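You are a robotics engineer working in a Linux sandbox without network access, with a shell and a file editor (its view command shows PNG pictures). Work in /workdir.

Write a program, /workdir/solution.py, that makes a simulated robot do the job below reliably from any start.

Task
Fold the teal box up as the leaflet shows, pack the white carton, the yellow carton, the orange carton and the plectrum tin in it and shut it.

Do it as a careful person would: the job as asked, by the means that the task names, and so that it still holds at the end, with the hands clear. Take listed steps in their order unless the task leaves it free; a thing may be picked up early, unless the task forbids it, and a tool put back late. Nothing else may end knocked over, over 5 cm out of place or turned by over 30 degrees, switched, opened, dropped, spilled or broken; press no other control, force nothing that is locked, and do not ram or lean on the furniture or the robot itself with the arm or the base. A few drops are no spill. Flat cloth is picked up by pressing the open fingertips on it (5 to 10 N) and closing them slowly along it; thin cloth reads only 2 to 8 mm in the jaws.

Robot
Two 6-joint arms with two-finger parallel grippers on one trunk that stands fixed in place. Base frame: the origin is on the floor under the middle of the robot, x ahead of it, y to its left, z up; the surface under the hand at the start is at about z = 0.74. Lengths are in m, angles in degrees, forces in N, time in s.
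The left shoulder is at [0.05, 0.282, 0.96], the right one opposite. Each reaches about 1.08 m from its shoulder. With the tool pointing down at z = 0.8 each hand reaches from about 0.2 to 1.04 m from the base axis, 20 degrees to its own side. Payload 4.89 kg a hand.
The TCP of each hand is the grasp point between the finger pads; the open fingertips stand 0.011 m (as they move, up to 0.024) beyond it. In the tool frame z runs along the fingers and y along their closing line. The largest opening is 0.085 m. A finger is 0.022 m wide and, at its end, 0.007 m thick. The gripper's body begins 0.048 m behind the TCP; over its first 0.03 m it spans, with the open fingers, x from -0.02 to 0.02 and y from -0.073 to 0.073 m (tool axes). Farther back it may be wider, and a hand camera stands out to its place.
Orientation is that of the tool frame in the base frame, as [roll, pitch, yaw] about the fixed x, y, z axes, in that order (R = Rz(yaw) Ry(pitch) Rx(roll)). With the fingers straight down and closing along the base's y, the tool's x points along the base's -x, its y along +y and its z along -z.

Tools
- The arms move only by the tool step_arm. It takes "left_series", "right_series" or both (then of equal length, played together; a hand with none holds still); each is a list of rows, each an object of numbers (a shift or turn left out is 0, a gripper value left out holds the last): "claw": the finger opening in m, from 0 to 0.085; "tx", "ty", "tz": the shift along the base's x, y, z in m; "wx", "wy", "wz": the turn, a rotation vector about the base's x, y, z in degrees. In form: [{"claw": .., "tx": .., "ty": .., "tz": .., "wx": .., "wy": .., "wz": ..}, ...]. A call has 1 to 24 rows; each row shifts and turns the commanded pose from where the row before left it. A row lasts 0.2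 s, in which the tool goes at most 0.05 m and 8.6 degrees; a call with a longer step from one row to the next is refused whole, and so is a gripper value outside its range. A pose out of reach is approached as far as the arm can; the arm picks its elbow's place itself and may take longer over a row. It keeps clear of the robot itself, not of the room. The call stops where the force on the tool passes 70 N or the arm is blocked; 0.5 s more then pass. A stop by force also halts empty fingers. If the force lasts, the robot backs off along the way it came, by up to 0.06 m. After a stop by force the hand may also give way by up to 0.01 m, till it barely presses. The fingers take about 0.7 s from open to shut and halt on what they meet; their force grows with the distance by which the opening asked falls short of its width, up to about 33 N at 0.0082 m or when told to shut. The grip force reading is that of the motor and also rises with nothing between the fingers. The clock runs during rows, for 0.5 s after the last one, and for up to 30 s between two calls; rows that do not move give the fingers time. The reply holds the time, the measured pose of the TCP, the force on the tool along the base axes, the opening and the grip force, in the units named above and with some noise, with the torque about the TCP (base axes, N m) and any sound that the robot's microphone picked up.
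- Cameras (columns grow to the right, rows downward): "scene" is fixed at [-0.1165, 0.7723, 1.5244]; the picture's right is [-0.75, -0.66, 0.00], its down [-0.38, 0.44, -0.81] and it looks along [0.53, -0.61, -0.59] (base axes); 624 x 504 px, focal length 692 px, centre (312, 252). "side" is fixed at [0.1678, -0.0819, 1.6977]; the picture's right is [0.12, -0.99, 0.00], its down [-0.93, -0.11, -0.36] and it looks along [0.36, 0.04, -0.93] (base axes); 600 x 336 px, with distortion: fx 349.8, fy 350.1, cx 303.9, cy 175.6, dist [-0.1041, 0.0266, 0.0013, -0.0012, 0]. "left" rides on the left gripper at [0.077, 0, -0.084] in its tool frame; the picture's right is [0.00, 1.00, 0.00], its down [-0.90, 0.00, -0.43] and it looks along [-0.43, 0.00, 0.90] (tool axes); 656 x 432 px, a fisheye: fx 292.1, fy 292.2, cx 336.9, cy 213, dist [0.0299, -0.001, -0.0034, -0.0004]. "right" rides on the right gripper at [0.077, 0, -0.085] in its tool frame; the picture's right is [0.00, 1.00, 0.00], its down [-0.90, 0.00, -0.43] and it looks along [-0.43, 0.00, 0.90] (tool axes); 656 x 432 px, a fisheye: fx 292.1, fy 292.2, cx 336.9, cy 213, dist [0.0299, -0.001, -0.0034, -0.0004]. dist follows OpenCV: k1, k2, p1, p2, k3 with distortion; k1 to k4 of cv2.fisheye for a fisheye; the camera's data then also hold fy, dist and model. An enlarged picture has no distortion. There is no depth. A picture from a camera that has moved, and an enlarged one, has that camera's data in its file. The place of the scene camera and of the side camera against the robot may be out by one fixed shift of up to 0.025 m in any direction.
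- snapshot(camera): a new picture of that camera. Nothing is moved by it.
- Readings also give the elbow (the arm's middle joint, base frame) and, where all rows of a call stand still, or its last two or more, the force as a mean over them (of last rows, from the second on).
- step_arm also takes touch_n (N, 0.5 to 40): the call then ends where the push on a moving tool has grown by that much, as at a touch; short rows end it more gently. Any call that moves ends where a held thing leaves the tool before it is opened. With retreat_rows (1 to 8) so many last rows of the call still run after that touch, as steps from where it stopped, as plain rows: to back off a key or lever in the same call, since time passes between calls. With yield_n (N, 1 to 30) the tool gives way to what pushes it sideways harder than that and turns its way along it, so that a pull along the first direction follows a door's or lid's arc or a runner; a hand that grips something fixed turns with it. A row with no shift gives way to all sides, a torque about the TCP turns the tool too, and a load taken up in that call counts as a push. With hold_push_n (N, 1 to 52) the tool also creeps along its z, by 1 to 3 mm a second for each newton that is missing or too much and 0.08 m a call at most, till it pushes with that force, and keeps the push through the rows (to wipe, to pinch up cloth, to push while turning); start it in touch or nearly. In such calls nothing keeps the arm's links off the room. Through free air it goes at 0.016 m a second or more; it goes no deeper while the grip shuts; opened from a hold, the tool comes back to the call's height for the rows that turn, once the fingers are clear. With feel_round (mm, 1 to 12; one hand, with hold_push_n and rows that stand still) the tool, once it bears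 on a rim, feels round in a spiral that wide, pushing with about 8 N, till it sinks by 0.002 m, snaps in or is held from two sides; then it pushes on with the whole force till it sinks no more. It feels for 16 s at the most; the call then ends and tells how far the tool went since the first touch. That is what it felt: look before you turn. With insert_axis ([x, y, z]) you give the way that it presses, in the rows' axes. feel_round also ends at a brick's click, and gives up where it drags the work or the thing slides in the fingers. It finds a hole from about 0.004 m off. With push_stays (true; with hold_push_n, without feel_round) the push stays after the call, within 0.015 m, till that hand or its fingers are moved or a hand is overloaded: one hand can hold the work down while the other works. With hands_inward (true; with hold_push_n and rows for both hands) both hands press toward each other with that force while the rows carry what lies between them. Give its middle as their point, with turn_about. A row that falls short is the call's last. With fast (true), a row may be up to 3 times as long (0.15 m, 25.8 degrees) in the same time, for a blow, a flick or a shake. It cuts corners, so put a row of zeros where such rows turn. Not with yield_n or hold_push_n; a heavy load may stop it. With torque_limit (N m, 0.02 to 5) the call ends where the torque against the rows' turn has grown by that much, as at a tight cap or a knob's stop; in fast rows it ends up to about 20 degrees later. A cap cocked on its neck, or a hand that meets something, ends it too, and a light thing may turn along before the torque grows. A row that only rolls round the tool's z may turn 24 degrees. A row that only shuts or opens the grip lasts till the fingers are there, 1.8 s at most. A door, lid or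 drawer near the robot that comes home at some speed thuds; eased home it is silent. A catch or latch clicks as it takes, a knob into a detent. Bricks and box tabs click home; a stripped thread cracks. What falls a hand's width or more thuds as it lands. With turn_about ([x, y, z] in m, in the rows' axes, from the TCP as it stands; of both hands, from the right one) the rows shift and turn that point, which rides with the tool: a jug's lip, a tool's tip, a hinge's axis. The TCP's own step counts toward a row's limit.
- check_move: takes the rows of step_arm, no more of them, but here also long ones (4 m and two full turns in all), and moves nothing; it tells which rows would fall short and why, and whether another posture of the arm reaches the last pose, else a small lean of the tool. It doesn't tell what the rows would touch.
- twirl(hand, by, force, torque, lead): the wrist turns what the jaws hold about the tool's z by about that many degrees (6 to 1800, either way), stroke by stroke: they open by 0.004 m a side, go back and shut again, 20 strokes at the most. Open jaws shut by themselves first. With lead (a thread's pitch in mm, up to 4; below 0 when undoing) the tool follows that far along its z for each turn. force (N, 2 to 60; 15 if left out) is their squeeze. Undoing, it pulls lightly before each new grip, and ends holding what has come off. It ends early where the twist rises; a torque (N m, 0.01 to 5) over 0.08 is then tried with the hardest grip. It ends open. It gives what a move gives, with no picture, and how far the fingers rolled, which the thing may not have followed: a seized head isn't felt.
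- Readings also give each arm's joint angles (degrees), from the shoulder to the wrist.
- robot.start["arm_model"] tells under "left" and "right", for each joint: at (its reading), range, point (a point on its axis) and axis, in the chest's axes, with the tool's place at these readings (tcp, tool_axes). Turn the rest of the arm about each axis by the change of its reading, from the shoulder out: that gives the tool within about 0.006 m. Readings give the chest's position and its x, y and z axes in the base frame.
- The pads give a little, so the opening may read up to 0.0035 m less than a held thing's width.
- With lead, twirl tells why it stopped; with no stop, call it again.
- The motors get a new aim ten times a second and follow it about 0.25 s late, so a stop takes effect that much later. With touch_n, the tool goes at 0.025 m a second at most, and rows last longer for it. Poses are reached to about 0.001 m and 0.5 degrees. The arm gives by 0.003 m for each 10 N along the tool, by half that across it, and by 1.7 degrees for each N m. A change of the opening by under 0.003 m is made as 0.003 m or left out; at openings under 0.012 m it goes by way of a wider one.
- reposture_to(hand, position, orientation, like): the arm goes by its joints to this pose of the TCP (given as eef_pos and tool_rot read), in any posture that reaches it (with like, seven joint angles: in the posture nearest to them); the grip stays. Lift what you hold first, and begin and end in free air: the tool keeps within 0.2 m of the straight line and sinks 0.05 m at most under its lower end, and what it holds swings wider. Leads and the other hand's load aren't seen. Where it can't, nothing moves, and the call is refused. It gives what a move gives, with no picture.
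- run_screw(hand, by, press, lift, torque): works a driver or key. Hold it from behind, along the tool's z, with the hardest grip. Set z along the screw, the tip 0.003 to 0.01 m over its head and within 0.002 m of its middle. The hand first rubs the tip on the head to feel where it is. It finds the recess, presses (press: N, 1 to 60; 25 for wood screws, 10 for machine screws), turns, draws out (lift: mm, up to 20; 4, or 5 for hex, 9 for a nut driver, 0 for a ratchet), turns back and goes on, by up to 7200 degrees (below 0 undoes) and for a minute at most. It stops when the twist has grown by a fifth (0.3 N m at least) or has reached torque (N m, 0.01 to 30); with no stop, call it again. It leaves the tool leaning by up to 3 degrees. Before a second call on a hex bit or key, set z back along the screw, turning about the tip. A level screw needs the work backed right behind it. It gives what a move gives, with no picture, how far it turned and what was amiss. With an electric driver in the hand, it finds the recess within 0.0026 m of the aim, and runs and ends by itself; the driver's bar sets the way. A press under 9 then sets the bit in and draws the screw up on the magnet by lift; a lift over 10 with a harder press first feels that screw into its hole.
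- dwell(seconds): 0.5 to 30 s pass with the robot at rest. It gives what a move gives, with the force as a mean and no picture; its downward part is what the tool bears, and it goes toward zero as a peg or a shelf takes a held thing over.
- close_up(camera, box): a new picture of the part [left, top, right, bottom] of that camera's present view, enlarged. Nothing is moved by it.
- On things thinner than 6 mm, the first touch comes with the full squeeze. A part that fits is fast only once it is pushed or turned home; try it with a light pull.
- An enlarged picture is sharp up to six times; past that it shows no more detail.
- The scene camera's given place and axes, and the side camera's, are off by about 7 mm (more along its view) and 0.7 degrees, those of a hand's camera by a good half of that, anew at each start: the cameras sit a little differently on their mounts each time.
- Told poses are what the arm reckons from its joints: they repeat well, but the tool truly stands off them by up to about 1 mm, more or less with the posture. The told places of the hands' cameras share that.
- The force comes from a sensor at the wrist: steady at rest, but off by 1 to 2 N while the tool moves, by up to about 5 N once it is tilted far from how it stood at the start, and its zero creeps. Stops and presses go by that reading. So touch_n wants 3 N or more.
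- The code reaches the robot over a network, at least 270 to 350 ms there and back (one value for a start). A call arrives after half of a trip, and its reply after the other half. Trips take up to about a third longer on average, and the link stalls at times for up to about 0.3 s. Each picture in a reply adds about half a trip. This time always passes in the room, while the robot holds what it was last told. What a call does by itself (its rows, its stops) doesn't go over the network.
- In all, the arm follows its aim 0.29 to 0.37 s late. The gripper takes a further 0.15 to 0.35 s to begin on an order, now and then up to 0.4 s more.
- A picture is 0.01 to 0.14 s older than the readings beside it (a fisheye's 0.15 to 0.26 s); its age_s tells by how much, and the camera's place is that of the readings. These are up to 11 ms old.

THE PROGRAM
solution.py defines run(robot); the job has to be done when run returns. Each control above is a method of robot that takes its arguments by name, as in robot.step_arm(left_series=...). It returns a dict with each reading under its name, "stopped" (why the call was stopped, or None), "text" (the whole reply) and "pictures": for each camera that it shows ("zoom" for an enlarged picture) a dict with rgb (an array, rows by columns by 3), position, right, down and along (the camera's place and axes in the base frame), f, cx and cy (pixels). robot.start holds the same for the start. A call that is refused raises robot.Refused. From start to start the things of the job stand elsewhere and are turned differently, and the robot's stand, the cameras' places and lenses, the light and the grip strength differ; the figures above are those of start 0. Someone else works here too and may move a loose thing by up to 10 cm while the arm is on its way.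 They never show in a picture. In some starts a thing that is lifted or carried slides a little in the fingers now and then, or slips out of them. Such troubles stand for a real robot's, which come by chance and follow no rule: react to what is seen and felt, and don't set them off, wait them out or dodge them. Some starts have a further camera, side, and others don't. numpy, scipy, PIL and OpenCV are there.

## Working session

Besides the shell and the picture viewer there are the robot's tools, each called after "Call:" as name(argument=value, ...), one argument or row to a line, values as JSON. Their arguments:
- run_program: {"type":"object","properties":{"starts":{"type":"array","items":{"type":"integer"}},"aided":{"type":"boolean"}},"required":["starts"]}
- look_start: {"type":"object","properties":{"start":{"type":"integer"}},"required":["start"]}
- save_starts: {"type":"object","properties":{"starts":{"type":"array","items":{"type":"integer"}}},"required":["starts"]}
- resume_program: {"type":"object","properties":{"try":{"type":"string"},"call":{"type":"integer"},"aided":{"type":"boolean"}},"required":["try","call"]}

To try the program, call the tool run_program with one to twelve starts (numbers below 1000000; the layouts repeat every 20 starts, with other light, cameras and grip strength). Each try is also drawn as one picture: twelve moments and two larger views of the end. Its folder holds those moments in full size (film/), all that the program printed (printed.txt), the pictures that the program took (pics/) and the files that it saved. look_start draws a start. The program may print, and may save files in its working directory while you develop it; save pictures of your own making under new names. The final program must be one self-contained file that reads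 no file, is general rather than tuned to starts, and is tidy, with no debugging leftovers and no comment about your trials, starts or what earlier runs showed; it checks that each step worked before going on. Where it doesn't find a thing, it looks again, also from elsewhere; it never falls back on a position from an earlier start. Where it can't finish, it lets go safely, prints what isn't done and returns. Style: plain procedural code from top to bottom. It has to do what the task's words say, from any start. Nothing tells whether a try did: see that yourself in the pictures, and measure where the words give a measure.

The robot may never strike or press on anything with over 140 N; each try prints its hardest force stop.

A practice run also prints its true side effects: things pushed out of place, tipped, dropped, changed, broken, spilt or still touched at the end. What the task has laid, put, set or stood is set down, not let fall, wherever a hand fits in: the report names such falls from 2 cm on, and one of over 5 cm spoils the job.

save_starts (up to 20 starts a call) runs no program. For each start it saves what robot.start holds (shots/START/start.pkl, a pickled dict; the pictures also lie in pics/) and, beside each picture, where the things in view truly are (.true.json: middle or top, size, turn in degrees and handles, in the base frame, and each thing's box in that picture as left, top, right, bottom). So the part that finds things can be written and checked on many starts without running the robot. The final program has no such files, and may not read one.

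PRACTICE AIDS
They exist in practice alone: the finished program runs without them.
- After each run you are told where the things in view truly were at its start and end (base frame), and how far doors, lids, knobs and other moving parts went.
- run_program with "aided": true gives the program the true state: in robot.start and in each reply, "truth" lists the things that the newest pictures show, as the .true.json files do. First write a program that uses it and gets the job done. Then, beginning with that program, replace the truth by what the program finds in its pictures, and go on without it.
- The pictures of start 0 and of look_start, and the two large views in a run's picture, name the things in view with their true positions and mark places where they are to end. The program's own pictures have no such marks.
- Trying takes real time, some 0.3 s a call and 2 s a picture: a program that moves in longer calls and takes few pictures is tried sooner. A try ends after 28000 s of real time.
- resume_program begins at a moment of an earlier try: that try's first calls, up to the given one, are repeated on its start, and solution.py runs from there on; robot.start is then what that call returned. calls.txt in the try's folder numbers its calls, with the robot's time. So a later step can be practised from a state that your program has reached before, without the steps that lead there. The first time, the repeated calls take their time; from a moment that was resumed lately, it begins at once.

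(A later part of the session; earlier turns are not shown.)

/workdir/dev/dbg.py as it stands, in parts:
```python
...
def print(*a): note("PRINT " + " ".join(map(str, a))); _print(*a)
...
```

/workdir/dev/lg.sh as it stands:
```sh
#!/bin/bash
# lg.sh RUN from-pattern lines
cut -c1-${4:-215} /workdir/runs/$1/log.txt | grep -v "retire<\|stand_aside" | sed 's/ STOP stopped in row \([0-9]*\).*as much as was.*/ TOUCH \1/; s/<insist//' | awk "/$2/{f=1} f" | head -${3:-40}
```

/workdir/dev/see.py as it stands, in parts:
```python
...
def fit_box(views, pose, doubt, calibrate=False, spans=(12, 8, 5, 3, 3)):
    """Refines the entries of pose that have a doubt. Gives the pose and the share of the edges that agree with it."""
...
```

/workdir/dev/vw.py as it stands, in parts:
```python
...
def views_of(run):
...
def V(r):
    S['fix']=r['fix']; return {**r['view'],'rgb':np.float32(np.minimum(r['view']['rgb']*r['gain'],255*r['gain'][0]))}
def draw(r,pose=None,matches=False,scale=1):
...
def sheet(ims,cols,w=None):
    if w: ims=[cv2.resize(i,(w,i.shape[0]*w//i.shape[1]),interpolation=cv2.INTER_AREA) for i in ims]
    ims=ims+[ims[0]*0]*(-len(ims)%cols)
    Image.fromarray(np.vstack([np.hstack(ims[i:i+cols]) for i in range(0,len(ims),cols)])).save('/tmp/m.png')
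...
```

Call:
run_program(
  starts=[53,54,55,56,57,58,59],
  aided=true,
)

```text
start 53: the program ran to its end; ended at 877 s after 366 calls; force stops 0; side effects: none; picture: runs/059_start53/film.png
truly, at the start (base frame, m): teal box middle [0.48, -0.134, 0.741], turned -54.0 degrees; white carton middle [0.431, 0.167, 0.75], turned 88.0 degrees; teal box inside top [0.481, -0.133, 0.743], turned -54.0 degrees; yellow carton middle [0.59, 0.222, 0.75], turned 154.0 degrees; orange carton middle [0.565, -0.364, 0.75], turned 139.0 degrees; plectrum tin middle [0.458, -0.38, 0.748], turned 100.0 degrees; teal box left lid wing middle [0.548, 0.045, 0.741], turned to 0.0 degrees (shut 90.0, open 0.0); teal box left back ear middle [0.477, 0.006, 0.741], turned to 0.0 degrees (shut 90.0, open 0.0); teal box lid flap middle [0.665, 0.003, 0.741], turned to 0.0 degrees (shut 90.0, open 0.0); teal box lid middle [0.607, -0.04, 0.741], turned to -0.0 degrees (shut 90.0, open 0.0); teal box right front ear middle [0.48, -0.276, 0.741], turned to -0.0 degrees (shut 90.0, open 0.0); teal box left side middle [0.412, -0.042, 0.741], turned to 0.0 degrees (shut 90.0, open 0.0); teal box back wall middle [0.545, -0.086, 0.741], turned to -0.0 degrees (shut 90.0, open 0.0); teal box right side middle [0.548, -0.226, 0.741], turned to 0.0 degrees (shut 90.0, open 0.0); teal box right back ear middle [0.613, -0.178, 0.741], turned to 0.0 degrees (shut 90.0, open 0.0); teal box right lid wing middle [0.671, -0.122, 0.741], turned to 0.0 degrees (shut 90.0, open 0.0)
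truly, at the end (base frame, m): teal box middle [0.5, -0.001, 0.741], turned -91.0 degrees; white carton middle [0.501, 0.026, 0.753], turned 179.0 degrees; teal box inside top [0.502, -0.001, 0.743], turned -91.0 degrees; yellow carton middle [0.5, 0.058, 0.753], turned 179.0 degrees; orange carton middle [0.503, -0.006, 0.753], turned 179.0 degrees; plectrum tin middle [0.503, -0.053, 0.751], turned -170.0 degrees; teal box right side middle [0.499, -0.092, 0.764], turned to 90.6 degrees (shut 90.0, open 0.0); teal box right lid wing middle [0.504, -0.088, 0.768], turned to 89.2 degrees (shut 90.0, open 0.0); teal box left side middle [0.501, 0.09, 0.764], turned to 90.5 degrees (shut 90.0, open 0.0); teal box left lid wing middle [0.506, 0.086, 0.768], turned to 89.8 degrees (shut 90.0, open 0.0); teal box right front ear middle [0.444, -0.063, 0.764], turned to 89.6 degrees (shut 90.0, open 0.0); teal box left front ear middle [0.445, 0.063, 0.764], turned to 89.6 degrees (shut 90.0, open 0.0); teal box right back ear middle [0.555, -0.067, 0.764], turned to 89.4 degrees (shut 90.0, open 0.0); teal box left back ear middle [0.557, 0.064, 0.764], turned to 89.4 degrees (shut 90.0, open 0.0); teal box lid middle [0.507, -0.001, 0.785], turned to 94.4 degrees (shut 90.0, open 0.0); teal box wall top middle [0.444, 0.0, 0.787], turned to 84.5 degrees (shut 90.0, open 0.0)
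truly, parts that move: teal box left lid wing turns from 90 (shut) to 0 (open) degrees: 0 at the start, 0 to 166.3 on the way, 89.8 at the end; teal box left back ear turns from 90 (shut) to 0 (open) degrees: 0 at the start, -77.3 to 147.5 on the way, 89.4 at the end; teal box lid flap turns from 90 (shut) to 0 (open) degrees: 0 at the start, 0 to 99.3 on the way, 85.2 at the end; teal box lid turns from 90 (shut) to 0 (open) degrees: -0 at the start, -0 to 94.4 on the way, 94.4 at the end; teal box right front ear turns from 90 (shut) to 0 (open) degrees: -0 at the start, -77.4 to 152.7 on the way, 89.6 at the end; teal box left side turns from 90 (shut) to 0 (open) degrees: 0 at the start, 0 to 160.4 on the way, 90.5 at the end; teal box back wall turns from 90 (shut) to 0 (open) degrees: -0 at the start, -0.1 to 87.3 on the way, 87.3 at the end; teal box right side turns from 90 (shut) to 0 (open) degrees: 0 at the start, 0 to 160.4 on the way, 90.6 at the end
Trying again to pack the white carton: it slipped out of the fingers
The box is folded, packed and shut.

start 54: the program ran to its end; ended at 951 s after 384 calls; force stops 0; side effects: none; picture: runs/059_start54/film.png
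truly, at the start (base frame, m): teal box middle [0.545, 0.079, 0.741], turned -90.0 degrees; white carton middle [0.551, 0.324, 0.75], turned 2.0 degrees; teal box inside top [0.546, 0.079, 0.743], turned -90.0 degrees; yellow carton middle [0.644, 0.361, 0.75], turned -96.0 degrees; orange carton middle [0.617, -0.242, 0.75], turned 21.0 degrees; plectrum tin middle [0.573, -0.141, 0.748], turned -16.0 degrees; teal box right side middle [0.544, -0.035, 0.741], turned to 0.0 degrees (shut 90.0, open 0.0); teal box right back ear middle [0.625, -0.035, 0.741], turned to 0.0 degrees (shut 90.0, open 0.0); teal box right front ear middle [0.46, -0.034, 0.741], turned to -0.0 degrees (shut 90.0, open 0.0); teal box left lid wing middle [0.706, 0.182, 0.741], turned to 0.0 degrees (shut 90.0, open 0.0); teal box left back ear middle [0.626, 0.193, 0.741], turned to 0.0 degrees (shut 90.0, open 0.0); teal box right lid wing middle [0.705, -0.025, 0.741], turned to 0.0 degrees (shut 90.0, open 0.0); teal box left side middle [0.545, 0.194, 0.741], turned to 0.0 degrees (shut 90.0, open 0.0); teal box front wall middle [0.463, 0.08, 0.741], turned to -0.0 degrees (shut 90.0, open 0.0); teal box back wall middle [0.626, 0.079, 0.741], turned to -0.0 degrees (shut 90.0, open 0.0); teal box wall top middle [0.437, 0.08, 0.741], turned to -0.0 degrees (shut 90.0, open 0.0)
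truly, at the end (base frame, m): teal box middle [0.497, 0.004, 0.741], turned -92.0 degrees; white carton middle [0.498, 0.029, 0.753], turned -2.0 degrees; teal box inside top [0.498, 0.004, 0.743], turned -92.0 degrees; yellow carton middle [0.502, 0.061, 0.753], turned 178.0 degrees; orange carton middle [0.498, -0.003, 0.753], turned -2.0 degrees; plectrum tin middle [0.497, -0.046, 0.751], turned 54.0 degrees; teal box right lid wing middle [0.498, -0.083, 0.769], turned to 88.8 degrees (shut 90.0, open 0.0); teal box right side middle [0.493, -0.087, 0.764], turned to 90.8 degrees (shut 90.0, open 0.0); teal box left lid wing middle [0.504, 0.091, 0.769], turned to 89.2 degrees (shut 90.0, open 0.0); teal box left side middle [0.5, 0.095, 0.764], turned to 90.8 degrees (shut 90.0, open 0.0); teal box left front ear middle [0.443, 0.069, 0.764], turned to 89.6 degrees (shut 90.0, open 0.0); teal box right front ear middle [0.439, -0.056, 0.764], turned to 89.6 degrees (shut 90.0, open 0.0); teal box right back ear middle [0.55, -0.063, 0.764], turned to 89.4 degrees (shut 90.0, open 0.0); teal box left back ear middle [0.555, 0.068, 0.764], turned to 89.4 degrees (shut 90.0, open 0.0); teal box lid middle [0.504, 0.004, 0.786], turned to 93.6 degrees (shut 90.0, open 0.0); teal box wall top middle [0.441, 0.006, 0.787], turned to 83.3 degrees (shut 90.0, open 0.0)
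truly, parts that move: teal box right side turns from 90 (shut) to 0 (open) degrees: 0 at the start, 0 to 160.2 on the way, 90.8 at the end; teal box right back ear turns from 90 (shut) to 0 (open) degrees: 0 at the start, -76.5 to 148.5 on the way, 89.4 at the end; teal box right front ear turns from 90 (shut) to 0 (open) degrees: -0 at the start, -76.5 to 152.4 on the way, 89.6 at the end; teal box left lid wing turns from 90 (shut) to 0 (open) degrees: 0 at the start, 0 to 165 on the way, 89.2 at the end; teal box left back ear turns from 90 (shut) to 0 (open) degrees: 0 at the start, -76.5 to 148.5 on the way, 89.4 at the end; teal box right lid wing turns from 90 (shut) to 0 (open) degrees: 0 at the start, 0 to 164.2 on the way, 88.8 at the end; teal box left side turns from 90 (shut) to 0 (open) degrees: 0 at the start, 0 to 160.2 on the way, 90.8 at the end; teal box front wall turns from 90 (shut) to 0 (open) degrees: -0 at the start, -0.1 to 90.8 on the way, 89.4 at the end
Trying again to move the plectrum tin aside: it slipped out of the fingers
Trying again to roll the front wall: the tabs have not clicked into the floor
Trying again to roll the front wall: the box does not look as it should
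The box is folded, packed and shut.

start 55: the program ran to its end; ended at 793 s after 347 calls; force stops 0; side effects: none; picture: runs/059_start55/film.png
truly, at the start (base frame, m): teal box middle [0.546, 0.134, 0.741], turned -119.0 degrees; white carton middle [0.505, 0.448, 0.75], turned 158.0 degrees; teal box inside top [0.548, 0.134, 0.743], turned -119.0 degrees; yellow carton middle [0.652, 0.427, 0.75], turned 49.0 degrees; orange carton middle [0.637, -0.137, 0.75], turned -148.0 degrees; plectrum tin middle [0.503, -0.099, 0.748], turned -8.0 degrees; teal box right back ear middle [0.563, -0.004, 0.741], turned to 0.0 degrees (shut 90.0, open 0.0); teal box right lid wing middle [0.638, -0.033, 0.741], turned to 0.0 degrees (shut 90.0, open 0.0); teal box right side middle [0.492, 0.034, 0.741], turned to 0.0 degrees (shut 90.0, open 0.0); teal box back wall middle [0.618, 0.095, 0.741], turned to -0.0 degrees (shut 90.0, open 0.0); teal box lid middle [0.685, 0.058, 0.741], turned to -0.0 degrees (shut 90.0, open 0.0); teal box right front ear middle [0.418, 0.075, 0.741], turned to -0.0 degrees (shut 90.0, open 0.0); teal box lid flap middle [0.748, 0.024, 0.741], turned to 0.0 degrees (shut 90.0, open 0.0); teal box front wall middle [0.475, 0.174, 0.741], turned to -0.0 degrees (shut 90.0, open 0.0); teal box wall top middle [0.452, 0.186, 0.741], turned to -0.0 degrees (shut 90.0, open 0.0); teal box left lid wing middle [0.737, 0.148, 0.741], turned to 0.0 degrees (shut 90.0, open 0.0)
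truly, at the end (base frame, m): teal box middle [0.495, 0.005, 0.741], turned -93.0 degrees; white carton middle [0.498, 0.03, 0.753], turned 176.0 degrees; teal box inside top [0.497, 0.005, 0.743], turned -93.0 degrees; yellow carton middle [0.5, 0.062, 0.753], turned -4.0 degrees; orange carton middle [0.499, -0.002, 0.753], turned 176.0 degrees; plectrum tin middle [0.494, -0.047, 0.751], turned 77.0 degrees; teal box right lid wing middle [0.495, -0.083, 0.769], turned to 89.0 degrees (shut 90.0, open 0.0); teal box right side middle [0.49, -0.086, 0.764], turned to 91.0 degrees (shut 90.0, open 0.0); teal box left lid wing middle [0.506, 0.092, 0.769], turned to 88.4 degrees (shut 90.0, open 0.0); teal box left side middle [0.501, 0.096, 0.764], turned to 90.7 degrees (shut 90.0, open 0.0); teal box left front ear middle [0.443, 0.071, 0.764], turned to 89.6 degrees (shut 90.0, open 0.0); teal box right back ear middle [0.547, -0.064, 0.763], turned to 89.4 degrees (shut 90.0, open 0.0); teal box right front ear middle [0.436, -0.054, 0.764], turned to 89.6 degrees (shut 90.0, open 0.0); teal box left back ear middle [0.555, 0.067, 0.764], turned to 89.4 degrees (shut 90.0, open 0.0); teal box wall top middle [0.439, 0.008, 0.787], turned to 80.0 degrees (shut 90.0, open 0.0); teal box lid middle [0.503, 0.004, 0.785], turned to 94.0 degrees (shut 90.0, open 0.0)
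truly, parts that move: teal box right back ear turns from 90 (shut) to 0 (open) degrees: 0 at the start, -76.7 to 149.6 on the way, 89.4 at the end; teal box right lid wing turns from 90 (shut) to 0 (open) degrees: 0 at the start, 0 to 165.5 on the way, 89 at the end; teal box right side turns from 90 (shut) to 0 (open) degrees: 0 at the start, 0 to 160.2 on the way, 91 at the end; teal box back wall turns from 90 (shut) to 0 (open) degrees: -0 at the start, -0.1 to 87.2 on the way, 87.2 at the end; teal box lid turns from 90 (shut) to 0 (open) degrees: -0 at the start, -0 to 94 on the way, 94 at the end; teal box right front ear turns from 90 (shut) to 0 (open) degrees: -0 at the start, -76.8 to 152.8 on the way, 89.6 at the end; teal box lid flap turns from 90 (shut) to 0 (open) degrees: 0 at the start, 0 to 98.7 on the way, 85.6 at the end; teal box front wall turns from 90 (shut) to 0 (open) degrees: -0 at the start, -0.1 to 90.6 on the way, 89.4 at the end
The box is folded, packed and shut.

start 56: the program ran to its end; ended at 805 s after 338 calls; force stops 0; side effects: none; picture: runs/059_start56/film.png
truly, at the start (base frame, m): teal box middle [0.537, 0.037, 0.741], turned -97.0 degrees; white carton middle [0.498, 0.295, 0.75], turned 111.0 degrees; teal box inside top [0.538, 0.036, 0.743], turned -97.0 degrees; yellow carton middle [0.6, 0.371, 0.75], turned 73.0 degrees; orange carton middle [0.59, -0.177, 0.75], turned -24.0 degrees; plectrum tin middle [0.494, -0.253, 0.748], turned 91.0 degrees; teal box right side middle [0.523, -0.077, 0.741], turned to 0.0 degrees (shut 90.0, open 0.0); teal box right back ear middle [0.604, -0.086, 0.741], turned to 0.0 degrees (shut 90.0, open 0.0); teal box left side middle [0.55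, 0.15, 0.741], turned to 0.0 degrees (shut 90.0, open 0.0); teal box right front ear middle [0.44, -0.067, 0.741], turned to -0.0 degrees (shut 90.0, open 0.0); teal box left back ear middle [0.631, 0.14, 0.741], turned to 0.0 degrees (shut 90.0, open 0.0); teal box right lid wing middle [0.684, -0.085, 0.741], turned to 0.0 degrees (shut 90.0, open 0.0); teal box back wall middle [0.618, 0.027, 0.741], turned to -0.0 degrees (shut 90.0, open 0.0); teal box left front ear middle [0.467, 0.16, 0.741], turned to -0.0 degrees (shut 90.0, open 0.0); teal box front wall middle [0.456, 0.046, 0.741], turned to -0.0 degrees (shut 90.0, open 0.0); teal box left lid wing middle [0.709, 0.12, 0.741], turned to 0.0 degrees (shut 90.0, open 0.0)
truly, at the end (base frame, m): teal box middle [0.495, 0.034, 0.741], turned -92.0 degrees; white carton middle [0.497, 0.059, 0.753], turned 178.0 degrees; teal box inside top [0.497, 0.034, 0.743], turned -92.0 degrees; yellow carton middle [0.499, 0.091, 0.753], turned -2.0 degrees; orange carton middle [0.497, 0.027, 0.753], turned -2.0 degrees; plectrum tin middle [0.496, -0.018, 0.751], turned 178.0 degrees; teal box right lid wing middle [0.496, -0.054, 0.769], turned to 88.2 degrees (shut 90.0, open 0.0); teal box right side middle [0.491, -0.057, 0.764], turned to 90.6 degrees (shut 90.0, open 0.0); teal box left lid wing middle [0.504, 0.121, 0.769], turned to 89.2 degrees (shut 90.0, open 0.0); teal box left side middle [0.499, 0.125, 0.764], turned to 91.1 degrees (shut 90.0, open 0.0); teal box left front ear middle [0.442, 0.099, 0.763], turned to 89.6 degrees (shut 90.0, open 0.0); teal box right front ear middle [0.437, -0.026, 0.764], turned to 89.6 degrees (shut 90.0, open 0.0); teal box right back ear middle [0.548, -0.034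, 0.764], turned to 89.4 degrees (shut 90.0, open 0.0); teal box left back ear middle [0.554, 0.097, 0.763], turned to 89.4 degrees (shut 90.0, open 0.0); teal box wall top middle [0.439, 0.036, 0.787], turned to 82.1 degrees (shut 90.0, open 0.0); teal box lid middle [0.502, 0.034, 0.785], turned to 93.9 degrees (shut 90.0, open 0.0)
truly, parts that move: teal box right side turns from 90 (shut) to 0 (open) degrees: 0 at the start, 0 to 160.2 on the way, 90.6 at the end; teal box right back ear turns from 90 (shut) to 0 (open) degrees: 0 at the start, -76.4 to 148.4 on the way, 89.4 at the end; teal box left side turns from 90 (shut) to 0 (open) degrees: 0 at the start, 0 to 160.3 on the way, 91.1 at the end; teal box right front ear turns from 90 (shut) to 0 (open) degrees: -0 at the start, -76.5 to 152.7 on the way, 89.6 at the end; teal box left back ear turns from 90 (shut) to 0 (open) degrees: 0 at the start, -76.8 to 150 on the way, 89.4 at the end; teal box right lid wing turns from 90 (shut) to 0 (open) degrees: 0 at the start, 0 to 163.5 on the way, 88.2 at the end; teal box back wall turns from 90 (shut) to 0 (open) degrees: -0 at the start, -0.1 to 87.2 on the way, 87.2 at the end; teal box left front ear turns from 90 (shut) to 0 (open) degrees: -0 at the start, -76.9 to 152.4 on the way, 89.6 at the end
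Trying again to pack the orange carton: it slipped out of the fingers
Trying again to pack the orange carton: it does not lie where it was put
The box is folded, packed and shut.

start 57: the program ran to its end; ended at 793 s after 328 calls; force stops 0; side effects: none; picture: runs/059_start57/film.png
truly, at the start (base frame, m): teal box middle [0.613, 0.027, 0.741], turned -89.0 degrees; white carton middle [0.523, 0.243, 0.75], turned -71.0 degrees; teal box inside top [0.615, 0.027, 0.743], turned -89.0 degrees; yellow carton middle [0.631, 0.312, 0.75], turned -29.0 degrees; orange carton middle [0.619, -0.213, 0.75], turned 102.0 degrees; plectrum tin middle [0.591, -0.309, 0.748], turned 19.0 degrees; teal box left side middle [0.612, 0.141, 0.741], turned to 0.0 degrees (shut 90.0, open 0.0); teal box left back ear middle [0.693, 0.142, 0.741], turned to 0.0 degrees (shut 90.0, open 0.0); teal box left front ear middle [0.527, 0.14, 0.741], turned to -0.0 degrees (shut 90.0, open 0.0); teal box left lid wing middle [0.773, 0.132, 0.741], turned to 0.0 degrees (shut 90.0, open 0.0); teal box back wall middle [0.695, 0.028, 0.741], turned to -0.0 degrees (shut 90.0, open 0.0); teal box right side middle [0.615, -0.087, 0.741], turned to 0.0 degrees (shut 90.0, open 0.0); teal box right front ear middle [0.531, -0.088, 0.741], turned to -0.0 degrees (shut 90.0, open 0.0); teal box front wall middle [0.532, 0.026, 0.741], turned to -0.0 degrees (shut 90.0, open 0.0); teal box lid middle [0.772, 0.029, 0.741], turned to -0.0 degrees (shut 90.0, open 0.0); teal box right back ear middle [0.696, -0.086, 0.741], turned to 0.0 degrees (shut 90.0, open 0.0)
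truly, at the end (base frame, m): teal box middle [0.495, 0.014, 0.741], turned -92.0 degrees; white carton middle [0.499, 0.04, 0.753], turned -2.0 degrees; teal box inside top [0.497, 0.014, 0.743], turned -92.0 degrees; yellow carton middle [0.5, 0.072, 0.753], turned -2.0 degrees; orange carton middle [0.496, 0.008, 0.753], turned 178.0 degrees; plectrum tin middle [0.496, -0.038, 0.751], turned 103.0 degrees; teal box right lid wing middle [0.497, -0.074, 0.769], turned to 88.4 degrees (shut 90.0, open 0.0); teal box right side middle [0.492, -0.077, 0.764], turned to 90.8 degrees (shut 90.0, open 0.0); teal box left lid wing middle [0.503, 0.101, 0.769], turned to 89.2 degrees (shut 90.0, open 0.0); teal box left side middle [0.498, 0.105, 0.764], turned to 90.9 degrees (shut 90.0, open 0.0); teal box left front ear middle [0.441, 0.078, 0.764], turned to 89.6 degrees (shut 90.0, open 0.0); teal box right front ear middle [0.437, -0.047, 0.764], turned to 89.6 degrees (shut 90.0, open 0.0); teal box right back ear middle [0.549, -0.054, 0.764], turned to 89.4 degrees (shut 90.0, open 0.0); teal box left back ear middle [0.553, 0.077, 0.764], turned to 89.4 degrees (shut 90.0, open 0.0); teal box lid middle [0.502, 0.014, 0.786], turned to 93.4 degrees (shut 90.0, open 0.0); teal box wall top middle [0.439, 0.016, 0.787], turned to 80.2 degrees (shut 90.0, open 0.0)
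truly, parts that move: teal box left side turns from 90 (shut) to 0 (open) degrees: 0 at the start, 0 to 160.4 on the way, 90.9 at the end; teal box left back ear turns from 90 (shut) to 0 (open) degrees: 0 at the start, -77.3 to 149.2 on the way, 89.4 at the end; teal box left front ear turns from 90 (shut) to 0 (open) degrees: -0 at the start, -77.3 to 152.5 on the way, 89.6 at the end; teal box left lid wing turns from 90 (shut) to 0 (open) degrees: 0 at the start, 0 to 165.3 on the way, 89.2 at the end; teal box back wall turns from 90 (shut) to 0 (open) degrees: -0 at the start, -0.1 to 87.2 on the way, 87.2 at the end; teal box right side turns from 90 (shut) to 0 (open) degrees: 0 at the start, 0 to 160.2 on the way, 90.8 at the end; teal box right front ear turns from 90 (shut) to 0 (open) degrees: -0 at the start, -76.5 to 152.5 on the way, 89.6 at the end; teal box front wall turns from 90 (shut) to 0 (open) degrees: -0 at the start, -0.1 to 90.5 on the way, 89.4 at the end
The box is folded, packed and shut.

start 58: the program ran to its end; ended at 767 s after 326 calls; force stops 0; side effects: none; picture: runs/059_start58/film.png
truly, at the start (base frame, m): teal box middle [0.41, -0.011, 0.741], turned -66.0 degrees; white carton middle [0.386, 0.19, 0.75], turned 88.0 degrees; teal box inside top [0.412, -0.01, 0.743], turned -66.0 degrees; yellow carton middle [0.556, 0.218, 0.75], turned 155.0 degrees; orange carton middle [0.548, -0.316, 0.75], turned 107.0 degrees; plectrum tin middle [0.444, -0.282, 0.748], turned -13.0 degrees; teal box left lid wing middle [0.516, 0.149, 0.741], turned to 0.0 degrees (shut 90.0, open 0.0); teal box lid middle [0.555, 0.053, 0.741], turned to -0.0 degrees (shut 90.0, open 0.0); teal box right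 back ear middle [0.53, -0.082, 0.741], turned to 0.0 degrees (shut 90.0, open 0.0); teal box lid flap middle [0.621, 0.082, 0.741], turned to 0.0 degrees (shut 90.0, open 0.0); teal box left back ear middle [0.438, 0.126, 0.741], turned to 0.0 degrees (shut 90.0, open 0.0); teal box right side middle [0.456, -0.115, 0.741], turned to 0.0 degrees (shut 90.0, open 0.0); teal box back wall middle [0.485, 0.022, 0.741], turned to -0.0 degrees (shut 90.0, open 0.0); teal box right lid wing middle [0.599, -0.041, 0.741], turned to 0.0 degrees (shut 90.0, open 0.0); teal box left side middle [0.364, 0.094, 0.741], turned to 0.0 degrees (shut 90.0, open 0.0); teal box right front ear middle [0.379, -0.149, 0.741], turned to -0.0 degrees (shut 90.0, open 0.0)
truly, at the end (base frame, m): teal box middle [0.487, -0.03, 0.741], turned -90.0 degrees; white carton middle [0.489, -0.004, 0.753], turned -179.0 degrees; teal box inside top [0.488, -0.03, 0.743], turned -90.0 degrees; yellow carton middle [0.485, 0.028, 0.753], turned -179.0 degrees; orange carton middle [0.487, -0.036, 0.753], turned -179.0 degrees; plectrum tin middle [0.49, -0.083, 0.751], turned 77.0 degrees; teal box right lid wing middle [0.492, -0.118, 0.769], turned to 88.4 degrees (shut 90.0, open 0.0); teal box right side middle [0.487, -0.122, 0.764], turned to 90.6 degrees (shut 90.0, open 0.0); teal box left side middle [0.486, 0.061, 0.764], turned to 90.7 degrees (shut 90.0, open 0.0); teal box left lid wing middle [0.491, 0.057, 0.769], turned to 90.4 degrees (shut 90.0, open 0.0); teal box right front ear middle [0.431, -0.093, 0.764], turned to 89.6 degrees (shut 90.0, open 0.0); teal box left front ear middle [0.431, 0.032, 0.764], turned to 89.6 degrees (shut 90.0, open 0.0); teal box right back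 ear middle [0.543, -0.096, 0.764], turned to 89.4 degrees (shut 90.0, open 0.0); teal box left back ear middle [0.542, 0.036, 0.764], turned to 89.4 degrees (shut 90.0, open 0.0); teal box wall top middle [0.431, -0.03, 0.787], turned to 82.1 degrees (shut 90.0, open 0.0); teal box lid middle [0.494, -0.03, 0.785], turned to 94.3 degrees (shut 90.0, open 0.0)
truly, parts that move: teal box left lid wing turns from 90 (shut) to 0 (open) degrees: 0 at the start, 0 to 166 on the way, 90.4 at the end; teal box lid turns from 90 (shut) to 0 (open) degrees: -0 at the start, -3.8 to 94.3 on the way, 94.3 at the end; teal box right back ear turns from 90 (shut) to 0 (open) degrees: 0 at the start, -77.3 to 148.7 on the way, 89.4 at the end; teal box lid flap turns from 90 (shut) to 0 (open) degrees: 0 at the start, 0 to 99.2 on the way, 85.3 at the end; teal box left back ear turns from 90 (shut) to 0 (open) degrees: 0 at the start, -77.9 to 148.6 on the way, 89.4 at the end; teal box right side turns from 90 (shut) to 0 (open) degrees: 0 at the start, 0 to 160.4 on the way, 90.6 at the end; teal box back wall turns from 90 (shut) to 0 (open) degrees: -0 at the start, -0.1 to 87.3 on the way, 87.3 at the end; teal box right lid wing turns from 90 (shut) to 0 (open) degrees: 0 at the start, 0 to 163.5 on the way, 88.4 at the end
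The box is folded, packed and shut.

start 59: the program ran to its end; ended at 808 s after 331 calls; force stops 0; side effects: none; picture: runs/059_start59/film.png
truly, at the start (base frame, m): teal box middle [0.545, -0.025, 0.741], turned -64.0 degrees; white carton middle [0.519, 0.199, 0.75], turned -24.0 degrees; teal box inside top [0.547, -0.024, 0.743], turned -64.0 degrees; yellow carton middle [0.619, 0.198, 0.75], turned -105.0 degrees; orange carton middle [0.691, -0.286, 0.75], turned -44.0 degrees; plectrum tin middle [0.561, -0.253, 0.748], turned -56.0 degrees; teal box left lid wing middle [0.645, 0.138, 0.741], turned to 0.0 degrees (shut 90.0, open 0.0); teal box left back ear middle [0.569, 0.113, 0.741], turned to 0.0 degrees (shut 90.0, open 0.0); teal box lid flap middle [0.753, 0.075, 0.741], turned to 0.0 degrees (shut 90.0, open 0.0); teal box lid middle [0.688, 0.044, 0.741], turned to -0.0 degrees (shut 90.0, open 0.0); teal box right front ear middle [0.519, -0.164, 0.741], turned to -0.0 degrees (shut 90.0, open 0.0); teal box left side middle [0.496, 0.078, 0.741], turned to 0.0 degrees (shut 90.0, open 0.0); teal box right side middle [0.595, -0.128, 0.741], turned to 0.0 degrees (shut 90.0, open 0.0); teal box back wall middle [0.619, 0.011, 0.741], turned to -0.0 degrees (shut 90.0, open 0.0); teal box right back ear middle [0.668, -0.092, 0.741], turned to 0.0 degrees (shut 90.0, open 0.0); teal box right lid wing middle [0.735, -0.048, 0.741], turned to 0.0 degrees (shut 90.0, open 0.0)
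truly, at the end (base frame, m): teal box middle [0.496, -0.007, 0.741], turned -92.0 degrees; white carton middle [0.496, 0.021, 0.753], turned -2.0 degrees; teal box inside top [0.497, -0.007, 0.743], turned -92.0 degrees; yellow carton middle [0.497, 0.053, 0.753], turned 178.0 degrees; orange carton middle [0.497, -0.011, 0.753], turned -2.0 degrees; plectrum tin middle [0.496, -0.059, 0.751], turned 31.0 degrees; teal box right side middle [0.493, -0.098, 0.764], turned to 90.8 degrees (shut 90.0, open 0.0); teal box right lid wing middle [0.498, -0.094, 0.768], turned to 89.9 degrees (shut 90.0, open 0.0); teal box left side middle [0.499, 0.084, 0.764], turned to 90.9 degrees (shut 90.0, open 0.0); teal box left lid wing middle [0.503, 0.08, 0.768], turned to 90.6 degrees (shut 90.0, open 0.0); teal box left front ear middle [0.442, 0.057, 0.764], turned to 89.6 degrees (shut 90.0, open 0.0); teal box right front ear middle [0.438, -0.068, 0.764], turned to 89.6 degrees (shut 90.0, open 0.0); teal box right back ear middle [0.55, -0.074, 0.764], turned to 89.4 degrees (shut 90.0, open 0.0); teal box left back ear middle [0.554, 0.057, 0.763], turned to 89.4 degrees (shut 90.0, open 0.0); teal box wall top middle [0.44, -0.005, 0.787], turned to 80.2 degrees (shut 90.0, open 0.0); teal box lid middle [0.503, -0.007, 0.785], turned to 94.6 degrees (shut 90.0, open 0.0)
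truly, parts that move: teal box left lid wing turns from 90 (shut) to 0 (open) degrees: 0 at the start, 0 to 166.5 on the way, 90.6 at the end; teal box left back ear turns from 90 (shut) to 0 (open) degrees: 0 at the start, -77.1 to 149.1 on the way, 89.4 at the end; teal box lid flap turns from 90 (shut) to 0 (open) degrees: 0 at the start, 0 to 101.4 on the way, 85 at the end; teal box lid turns from 90 (shut) to 0 (open) degrees: -0 at the start, -0.2 to 94.6 on the way, 94.6 at the end; teal box right front ear turns from 90 (shut) to 0 (open) degrees: -0 at the start, -77.2 to 152.2 on the way, 89.6 at the end; teal box left side turns from 90 (shut) to 0 (open) degrees: 0 at the start, 0 to 160.4 on the way, 90.9 at the end; teal box right side turns from 90 (shut) to 0 (open) degrees: 0 at the start, 0 to 160.4 on the way, 90.8 at the end; teal box back wall turns from 90 (shut) to 0 (open) degrees: -0 at the start, -0.1 to 87.3 on the way, 87.3 at the end
The box is folded, packed and shut.
```

```bash
cd /workdir; python3 dev/sm.py 059 | cut -c1-330; dev/lg.sh 059_start54 "roll the front" 52 200; dev/lg.sh 059_start56 "pack the orange" 40 190 | grep -v pick_up
```

```text
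-- 059_start53 agr 0.78 err [1.5 1.3 0.7] settle 5 RS=90 LS=90 LFE=87 RFE=87 inner=21 front=33(38) LBE=88(84) RBE=87(85) RW=91 flap=50(53) LW=91 back=41
   roll 3/0g20 2/54 4/42 2/0g19 3/24g5 1/23g10 3/20g11 1/15g6 1/10 1/10g22 1/30 | lock 6 27cc 2 | lid 2 1 3 1 6 5 4 2 1 |
-- 059_start54 agr -1.00 err [ 28.4 153.   27.1] settle 4 RS=90 LS=90 LFE=87 RFE=88 inner=22 front=32(37) front=33(51) inner=20(47) front=50 inner=47 LBE=88(85) RBE=87(85) RW=89 flap=49(53) LW=89(92) back=41
   roll 5/0g17 1/54 4/42 1/0g16 7/24g5 7/24g8 5/22g17 5/22g17 3/22g16 2/21g18 1/30 1/0g15 6/0g15 2/56 9/43g3 1/0g15 0/23 0/22g4 1/20g8 1/15g4 1/10 1/10g16 1/30 | lock 7 22 1 | lid 2 1 2 2 5 4 3 2 1 |
-- 059_start55 agr 0.80 err [1.7 1.6 0.8] settle 3 RS=89 LS=89 LFE=89 RFE=87 inner=21 front=34(38) LBE=85 RBE=87 RW=90 flap=48(51) LW=88(91) back=41
   roll 6/0g27 1/55 4/43 1/0g28 3/26 3/23g10 2/19g10 2/16g10 1/13g12 1/9g34 1/30 | lock 4 23 32cc 1 | lid 2 1 3 3 5 4 3 2 1 |
-- 059_start56 agr 0.67 err [1.8 1.4 0.8] settle 2 RS=89 LS=90 LFE=87 RFE=88 inner=22 front=34(36) LBE=88(86) RBE=85 RW=88(91) flap=49(53) LW=89(92) back=40
   roll 6/0g28 2/54 6/43 2/0g28 5/25g4 6/24g9 4/21g15 3/16g12 2/11g4 2/9g35 2/30 | lock 10 24 32cc 2 | lid 2 2 3 2 5 4 4 3 1 |
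-- 059_start57 agr 0.80 err [1.8 1.4 0.9] settle 4 RS=89 LS=90 LFE=89 RFE=87 inner=21 front=33(38) LBE=87(85) RBE=87(85) RW=89(91) flap=48(52) LW=89(92) back=41
   roll 5/0g25 2/54 3/42 1/0g24 4/23 3/23g10 3/19g10 3/14g11 1/10 1/9g32 1/30 | lock 4 22cc 1 | lid 2 1 4 2 6 5 3 3 1 |
-- 059_start58 agr 0.78 err [1.6 2.  0.7] settle 4 RS=90 LS=91 LFE=86 RFE=86 inner=20 front=34(38) LBE=88(85) RBE=88(84) RW=90 flap=46(52) LW=91 back=40
   roll 4/0g25 2/54 4/43 2/0g25 4/25 2/23g6 1/22g14 1/17g13 1/14g13 1/9g26 0/30 | lock 3 25 34cc 2 | lid 0 1 3 2 5 3 3 2 0 |
-- 059_start59 agr 0.80 err [2.6 1.2 0.8] settle 3 RS=89(91) LS=90 LFE=86 RFE=89(87) inner=22 front=34(37) LBE=89(85) RBE=86 RW=89(93) flap=48(54) LW=89(93) back=41
   roll 8/0g29 2/54 5/42 1/0g28 6/24g4 4/24g12 4/20g12 3/15g9 1/10 1/9g34 1/30 | lock 3 25cc 1 | lid 2 1 3 2 5 6 3 2 1 |
== 9 roll the front wall
#145 BOX hold<roll_front 0.94 [571.6   4.  -89.1] moved [0.2 0.  0.1] err [-0.4  1.  -0.1] 
#146 t=349.4 roll_front r [  31.3 -124.6   49.5] err [ 0.2 -0.9  0.7] F [0.  0.4 1. ] o 0.0 g 16 | hold [-0.4 -1.1 33.4] 
#148 t=357.6 roll_front r [ 30.8 -40.9  48.2] err [-0.1 -0.2  3. ] F [-1.3 -1.5  4.5] o 0.0 g 17 | hold [-0.6 -0.6 32.2] 
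#150 t=361.8 roll_front l [-31.8 -47.   35.9] err [ 0.3 -0.2  0.2] F [-0.2  0.3 -0.6] o 54.2 
#151 t=364.0 roll_front l [-31.7 -40.6  24.4] err [0.3 0.5 1.3] F [0.4 0.1 3.8] o 42.5 
#152 t=366.2 roll_front r [ 55.2 -54.5  71.9] err [0.2 0.5 1.9] F [0.  0.4 0.6] o 0.0 g 16 
#153 t=368.4 roll_front l [-31.7 -47.   14.7] err [0.3 2.  2.7] F [0.2 3.1 6.3] o 24.2 g 5 
#154 t=370.1 roll_front l [-32.1 -48.9  15.3] err [0.  2.1 3.1] F [-0.9  3.3  6.4] o 23.8 g 8 
#155 t=371.7 roll_front l [-32.2 -51.5  15.1] err [-0.1  1.5  2.2] F [-0.8  2.1  4.7] o 22.2 g 17 
#156 t=373.4 roll_front l [-32.4 -53.7  15.2] err [-0.2  1.3  1.6] F [-0.4  2.8  4.3] o 22.2 g 17 
#157 t=375.0 roll_front l [-32.3 -55.7  15.1] err [-0.1  0.8  1. ] F [-0.6  1.8  1.9] o 21.8 g 16 
#158 t=377.6 roll_front l [-32.1 -56.   15. ] err [0.  0.4 1. ] F [-0.9  0.9  1.8] o 20.7 g 18 
#159 t=379.9 roll_front l [-32.  -56.7  14.8] err [0.2 0.  0.1] F [-0.8  0.7  0.9] o 30.4 
PRINT Trying again to roll the front wall: the tabs have not clicked into the floor
#163 BOX insist<dinsist -1.00 [571.6   4.  -89.1] moved [0. 0. 0.] err [ -28.4 -153.   -27.1] *front=33(51) *inner=20(47) LS=86(90) RS=86(90) split 57/38
PRINT Trying again to roll the front wall: the box does not look as it should
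#167 BOX insist<dinsist 0.85 [600.6 158.4 -61.7] moved [ 29.  154.4  27.4] err [0.6 1.4 0.3] *front=50 *inner=47 split 57/38
#169 t=418.7 settle<hold r [92.4  0.3 27.6] err [-0.2  0.2 -0.4] F [0.6 0.6 0.3] o 35.9 
#170 t=420.2 settle<hold r [92.3  0.4 27.3] err [-0.4  0.4 -0.6] F [-0.1  0.7  0. ] o 3.1 g 15 
#171 t=425.1 settle<hold r [92.8 -0.5 27.3] err [ 0.2 -0.7 -0.6] F [-0.5  0.7 -0.5] o 2.7 g 15 
#172 t=427.4 settle<hold r [93.  -0.3 28.6] err [ 0.4 -0.5 -0.6] F [-0.3  0.6 -0.6] o 35.9 
#174 BOX settle<hold 0.89 [568.3  -1.1 -89.8] moved [-2.7 -1.1  0.2] err [ 0.3 -0.1  0.2] 
#176 t=438.6 press_on<hold l [-48.   54.4   7.1] err [-0.  -0.5 -0. ] F [-0.2 -0.4  0.8] o 60.1 
#177 t=441.5 press_on<hold l [-48.2  52.9   6.2] err [ 0.1 -2.4 -1.9] F [ 0.2 -0.  24.8] o 64.0 g 11 
#178 BOX hold<roll_front 0.87 [568.5  -0.6 -89.8] moved [ 0.2  0.5 -0.1] err [-0.5  0.4  0.2] 
#179 t=446.1 roll_front r [  30.  -123.5   48.6] err [-0.9  0.3 -0.2] F [0.  0.5 1.1] o 0.0 g 15 | hold [ 0.3  0.1 31.9] 
#181 t=455.3 roll_front r [ 30.3 -39.7  47.5] err [-0.7  1.   2.3] F [-2.2 -2.1  5.4] o 0.0 g 15 | hold [ 0.1  0.7 31.2] 
#183 t=459.4 roll_front l [-32.  -47.1  36.8] err [ 0.  -0.3  0.8] F [ 0.3 -1.4  1.5] o 55.8 
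#184 t=462.3 roll_front l [-31.9 -39.5  25.9] err [0.1 1.6 2.7] F [-0.2  2.2  8.8] o 42.9 g 3 
#185 t=465.4 roll_front r [ 54.3 -54.   72. ] err [-0.7  0.9  2. ] F [-0.2  0.7 -0.1] o 0.0 g 15 
#186 t=468.3 roll_front l [-32.2 -49.6  12.7] err [-0.1 -0.5  0.8] F [0.1 0.4 0. ] o 23.0 
#187 t=470.6 roll_front l [-32.2 -50.7  12.5] err [-0.2  0.4  0.4] F [-0.2  0.2  0.2] o 21.5 g 4 
#188 t=472.9 roll_front l [-31.8 -52.6  13.1] err [0.1 0.5 0.3] F [-0.2  0.7  0.2] o 19.5 g 8 
#189 t=475.2 roll_front l [-32.2 -55.4  13.4] err [-0.3 -0.2 -0. ] F [-0.7  0.7 -0.6] o 14.8 g 4 
#191 t=478.9 roll_front l [-32.  -56.5  14.2] err [0.  0.2 0.4] F [-0.3  0.4 -1. ] o 10.5 
#192 t=481.3 roll_front l [-32.1 -56.5  14.1] err [-0.1  0.2  0.3] F [-0.4  0.5 -0.8] o 9.7 g 16 heard: click, click
#193 t=482.5 lock_front<roll_front l [-32.1 -56.5  14. ] err [-0.1  0.2  3.2] F [-1.2 -1.3  6.9] o 9.7 g 17 r [ 54.2 -53.6  54. ] err [-0.8  1.3  2. ] F [-1.   0.2  0.6] o 0.0 g 15 
#194 t=485.1 lock_front<roll_front r [ 54.3 -53.2  48.2] err [-0.6  1.6 11.2] F [ 1.5 -3.6 21.3] o 0.0 g 10 
#195 t=486.4 lock_front<roll_front r [ 54.4 -54.   71.6] err [-0.6  0.9  1.6] F [-0.4  0.4  0.2] o 0.0 g 15 
#196 t=489.4 roll_front l [-32.3 -56.4  14.5] err [-0.1  0.3  2.9] F [-0.5  0.4 -0.7] o 29.6 
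#199 BOX roll_front 0.92 [567.9  -2.  -89.8] moved [-0.7 -1.4  0.1] err [0.9 0.  0.2] 
== 10 fold the left back ear
#201 t=502.9 settle<hold r [90.5 -0.1 27.4] err [-0.3 -0.1 -0.6] F [-0.8  0.5  0.1] o 35.9 
#202 t=505.1 settle<hold r [90.4 -0.  27.2] err [-0.4 -0.  -0.7] F [-0.3  0.1  0.8] o 2.7 g 15 
#203 t=507.7 settle<hold r [90.3  0.5 27.1] err [-0.5  0.5 -0.8] F [-0.6  1.   0.3] o 2.7 g 16 
#204 t=510.0 settle<hold r [90.2  0.6 28.6] err [-0.5  0.6 -0.6] F [-0.6  0.9  0.3] o 35.9 
#206 BOX settle<hold 0.92 [500.5   1.1 -90.2] moved [ 0.5  1.1 -0.2] err [ 0.5  1.1 -0.2] 
#208 t=521.7 press_on<hold r [37.6  0.3  6.4] err [-0.4  0.3 -0.7] F [-0.9 -0.3  2.8] o 0.0 g 10 
#209 t=523.8 press_on<hold r [37.7  0.3  6.1] err [-0.2  0.1 -1. ] F [-0.4 -0.8 23.6] o 0.0 g 10 
#210 BOX hold<fold_ear 0.92 [501.    0.1 -90. ] moved [ 0.5 -1.   0.3] err [1.  0.1 0. ] 
#211 t=528.7 fold_ear l [-94.   93.3  24.3] err [-0.2 -0.7  0.8] F [-0.4  0.   0. ] o 76.4 | hold [-0.8 -0.6 29.3] 
== 17 pack the orange carton
#253 BOX pack 0.87 [496.1  33.2 -91.7] moved [-0.8  0.6 -0.2] err [-0.9 -0.8 -0.7] 
#255 THING sight_thing orange carton local [207.5 100.   20. ] yaw 156 moved 1.6 err [-0.1 -0.2  0.3] 0 tilt 0
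#260 t=629.1 put_down<pack r [165.2   2.3  38.8] err [0. 0. 0.] F [0.3 1.3 0.2] o 28.9 STOP stopped in row 6 (right hand): the held thing left the tool; the commanded pose is now the measure
PRINT Trying again to pack the orange carton: it slipped out of the fingers
#264 BOX insist<dinsist 0.77 [496.3  33.2 -91.7] moved [0.2 0.  0. ] err [-0.7 -0.8 -0.7] 
#266 t=643.3 hunt<pack r [164.8  31.2 170.5] err [ 0.3 -0.6  0.5] F [0.4 1.  0.3] o 60.1 
#270 BOX pack 0.86 [496.   33.4 -91.7] moved [-0.3  0.2 -0. ] err [-1.  -0.6 -0.7] 
#272 THING sight_thing orange carton local [192.2  64.9  20. ] yaw 164 moved 1.3 err [0.2 0.4 0.3] 0 tilt 0
#277 t=667.4 put_down<pack r [42.5  3.5 65.4] err [-0.7  0.5  0.2] F [-0.3  0.7 -0.8] o 31.6 g 8 
#278 THING sight_held orange carton local [43.   3.  77.4] yaw 178 score 1.28 off [-0.5 -0.5 12. ] err [ 0.7 -0.6  0.7] 0 tilt 0
#279 t=669.1 put_down<pack r [42.6  3.5 65.4] err [ 0.  -0.   0.2] F [-0.4  0.7 -0.9] o 31.6 g 8 
#280 t=673.3 put_down<pack r [41.7  4.6 11.4] err [0. 0. 0.] F [-0.2  0.9  1.4] o 31.6 g 8 TOUCH 17
#281 t=675.3 let_go<put_down r [41.7  4.6 12.6] err [0.  0.  0.1] F [-0.3  0.8  0.7] o 40.6 
#282 t=677.0 let_go<put_down r [42.7  3.9 37.2] err [ 1.  -0.7 -0.3] F [-0.1  0.5 -0.1] o 40.6 
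#283 t=678.8 put_down<pack r [43.3  2.5 78.3] err [ 0.4 -0.4  0.2] F [-0.   0.7 -0.6] o 40.6 
#284 THING sight_thing orange carton local [-25.6 -11.   23. ] yaw 0 moved 70.9 err [-12.3  68.4   0.3] 2 tilt 0
PRINT Trying again to pack the orange carton: it does not lie where it was put
#288 BOX insist<dinsist 0.67 [496.1  33.4 -91.7] moved [ 0.1  0.  -0.1] err [-0.9 -0.6 -0.7] 
#290 t=695.8 hunt<pack l [-26.2  18.7 169.6] err [ 0.4 -0.1 -0.5] F [-0.1 -0.6 -1.6] o 60.5 
#294 BOX pack 0.79 [496.   33.5 -91.7] moved [-0.1  0.1  0. ] err [-1.  -0.5 -0.7] 
== 18 push the cartons together
#297 BOX close_ranks 0.81 [495.8  33.4 -91.7] moved [-0.2 -0.1  0. ] err [-1.2 -0.6 -0.7] RS=86(91)
#298 t=710.6 close_ranks r [74.9  3.1 54.7] err [-0.1  0.1 -0.3] F [-0.3  0.3  0.3] o 30.4 
#299 t=713.5 close_ranks r [74.9  3.2 12.8] err [-0.1  0.2 -0.2] F [-0.   0.2  0.5] o 30.4 
#300 t=716.2 close_ranks r [32.2  2.5 12.3] err [ 0.2 -0.5 -0.7] F [1.3 0.5 0.3] o 30.4 
#301 t=718.7 close_ranks r [-30.1   3.  129.9] err [-0.  -0.  -0.2] F [0.2 0.8 0. ] o 60.5 
#302 THING sight_thing orange carton local [ 5.5  2.5 23. ] yaw -2 moved 1.5 err [ 0.2 -0.2  0.3] -0 tilt 0
== 19 pack the plectrum tin
#305 BOX pack 0.86 [496.3  34.5 -91.7] moved [ 0.5  1.1 -0. ] err [-0.7 -0.5 -0.7] 
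```

```bash
cd /workdir; cat > /tmp/a.py <<'E'
exec(open('/workdir/dev/t7.py').read())
R={r['n']:r for r in views_of('059_start56')}
ims=[]
for n in (288,294):
    r=R[n]; v=V(r); p={**r['box']}
    p,a=fit_box([v],p,{"x":20,"y":20,"yaw":8}); print(a)
    ims.append(draw(r,p,3,2)[220:740,250:1100])
sheet(ims,2)
E
python3 /tmp/a.py
```

```text
0.6563876651982379
0.8
```

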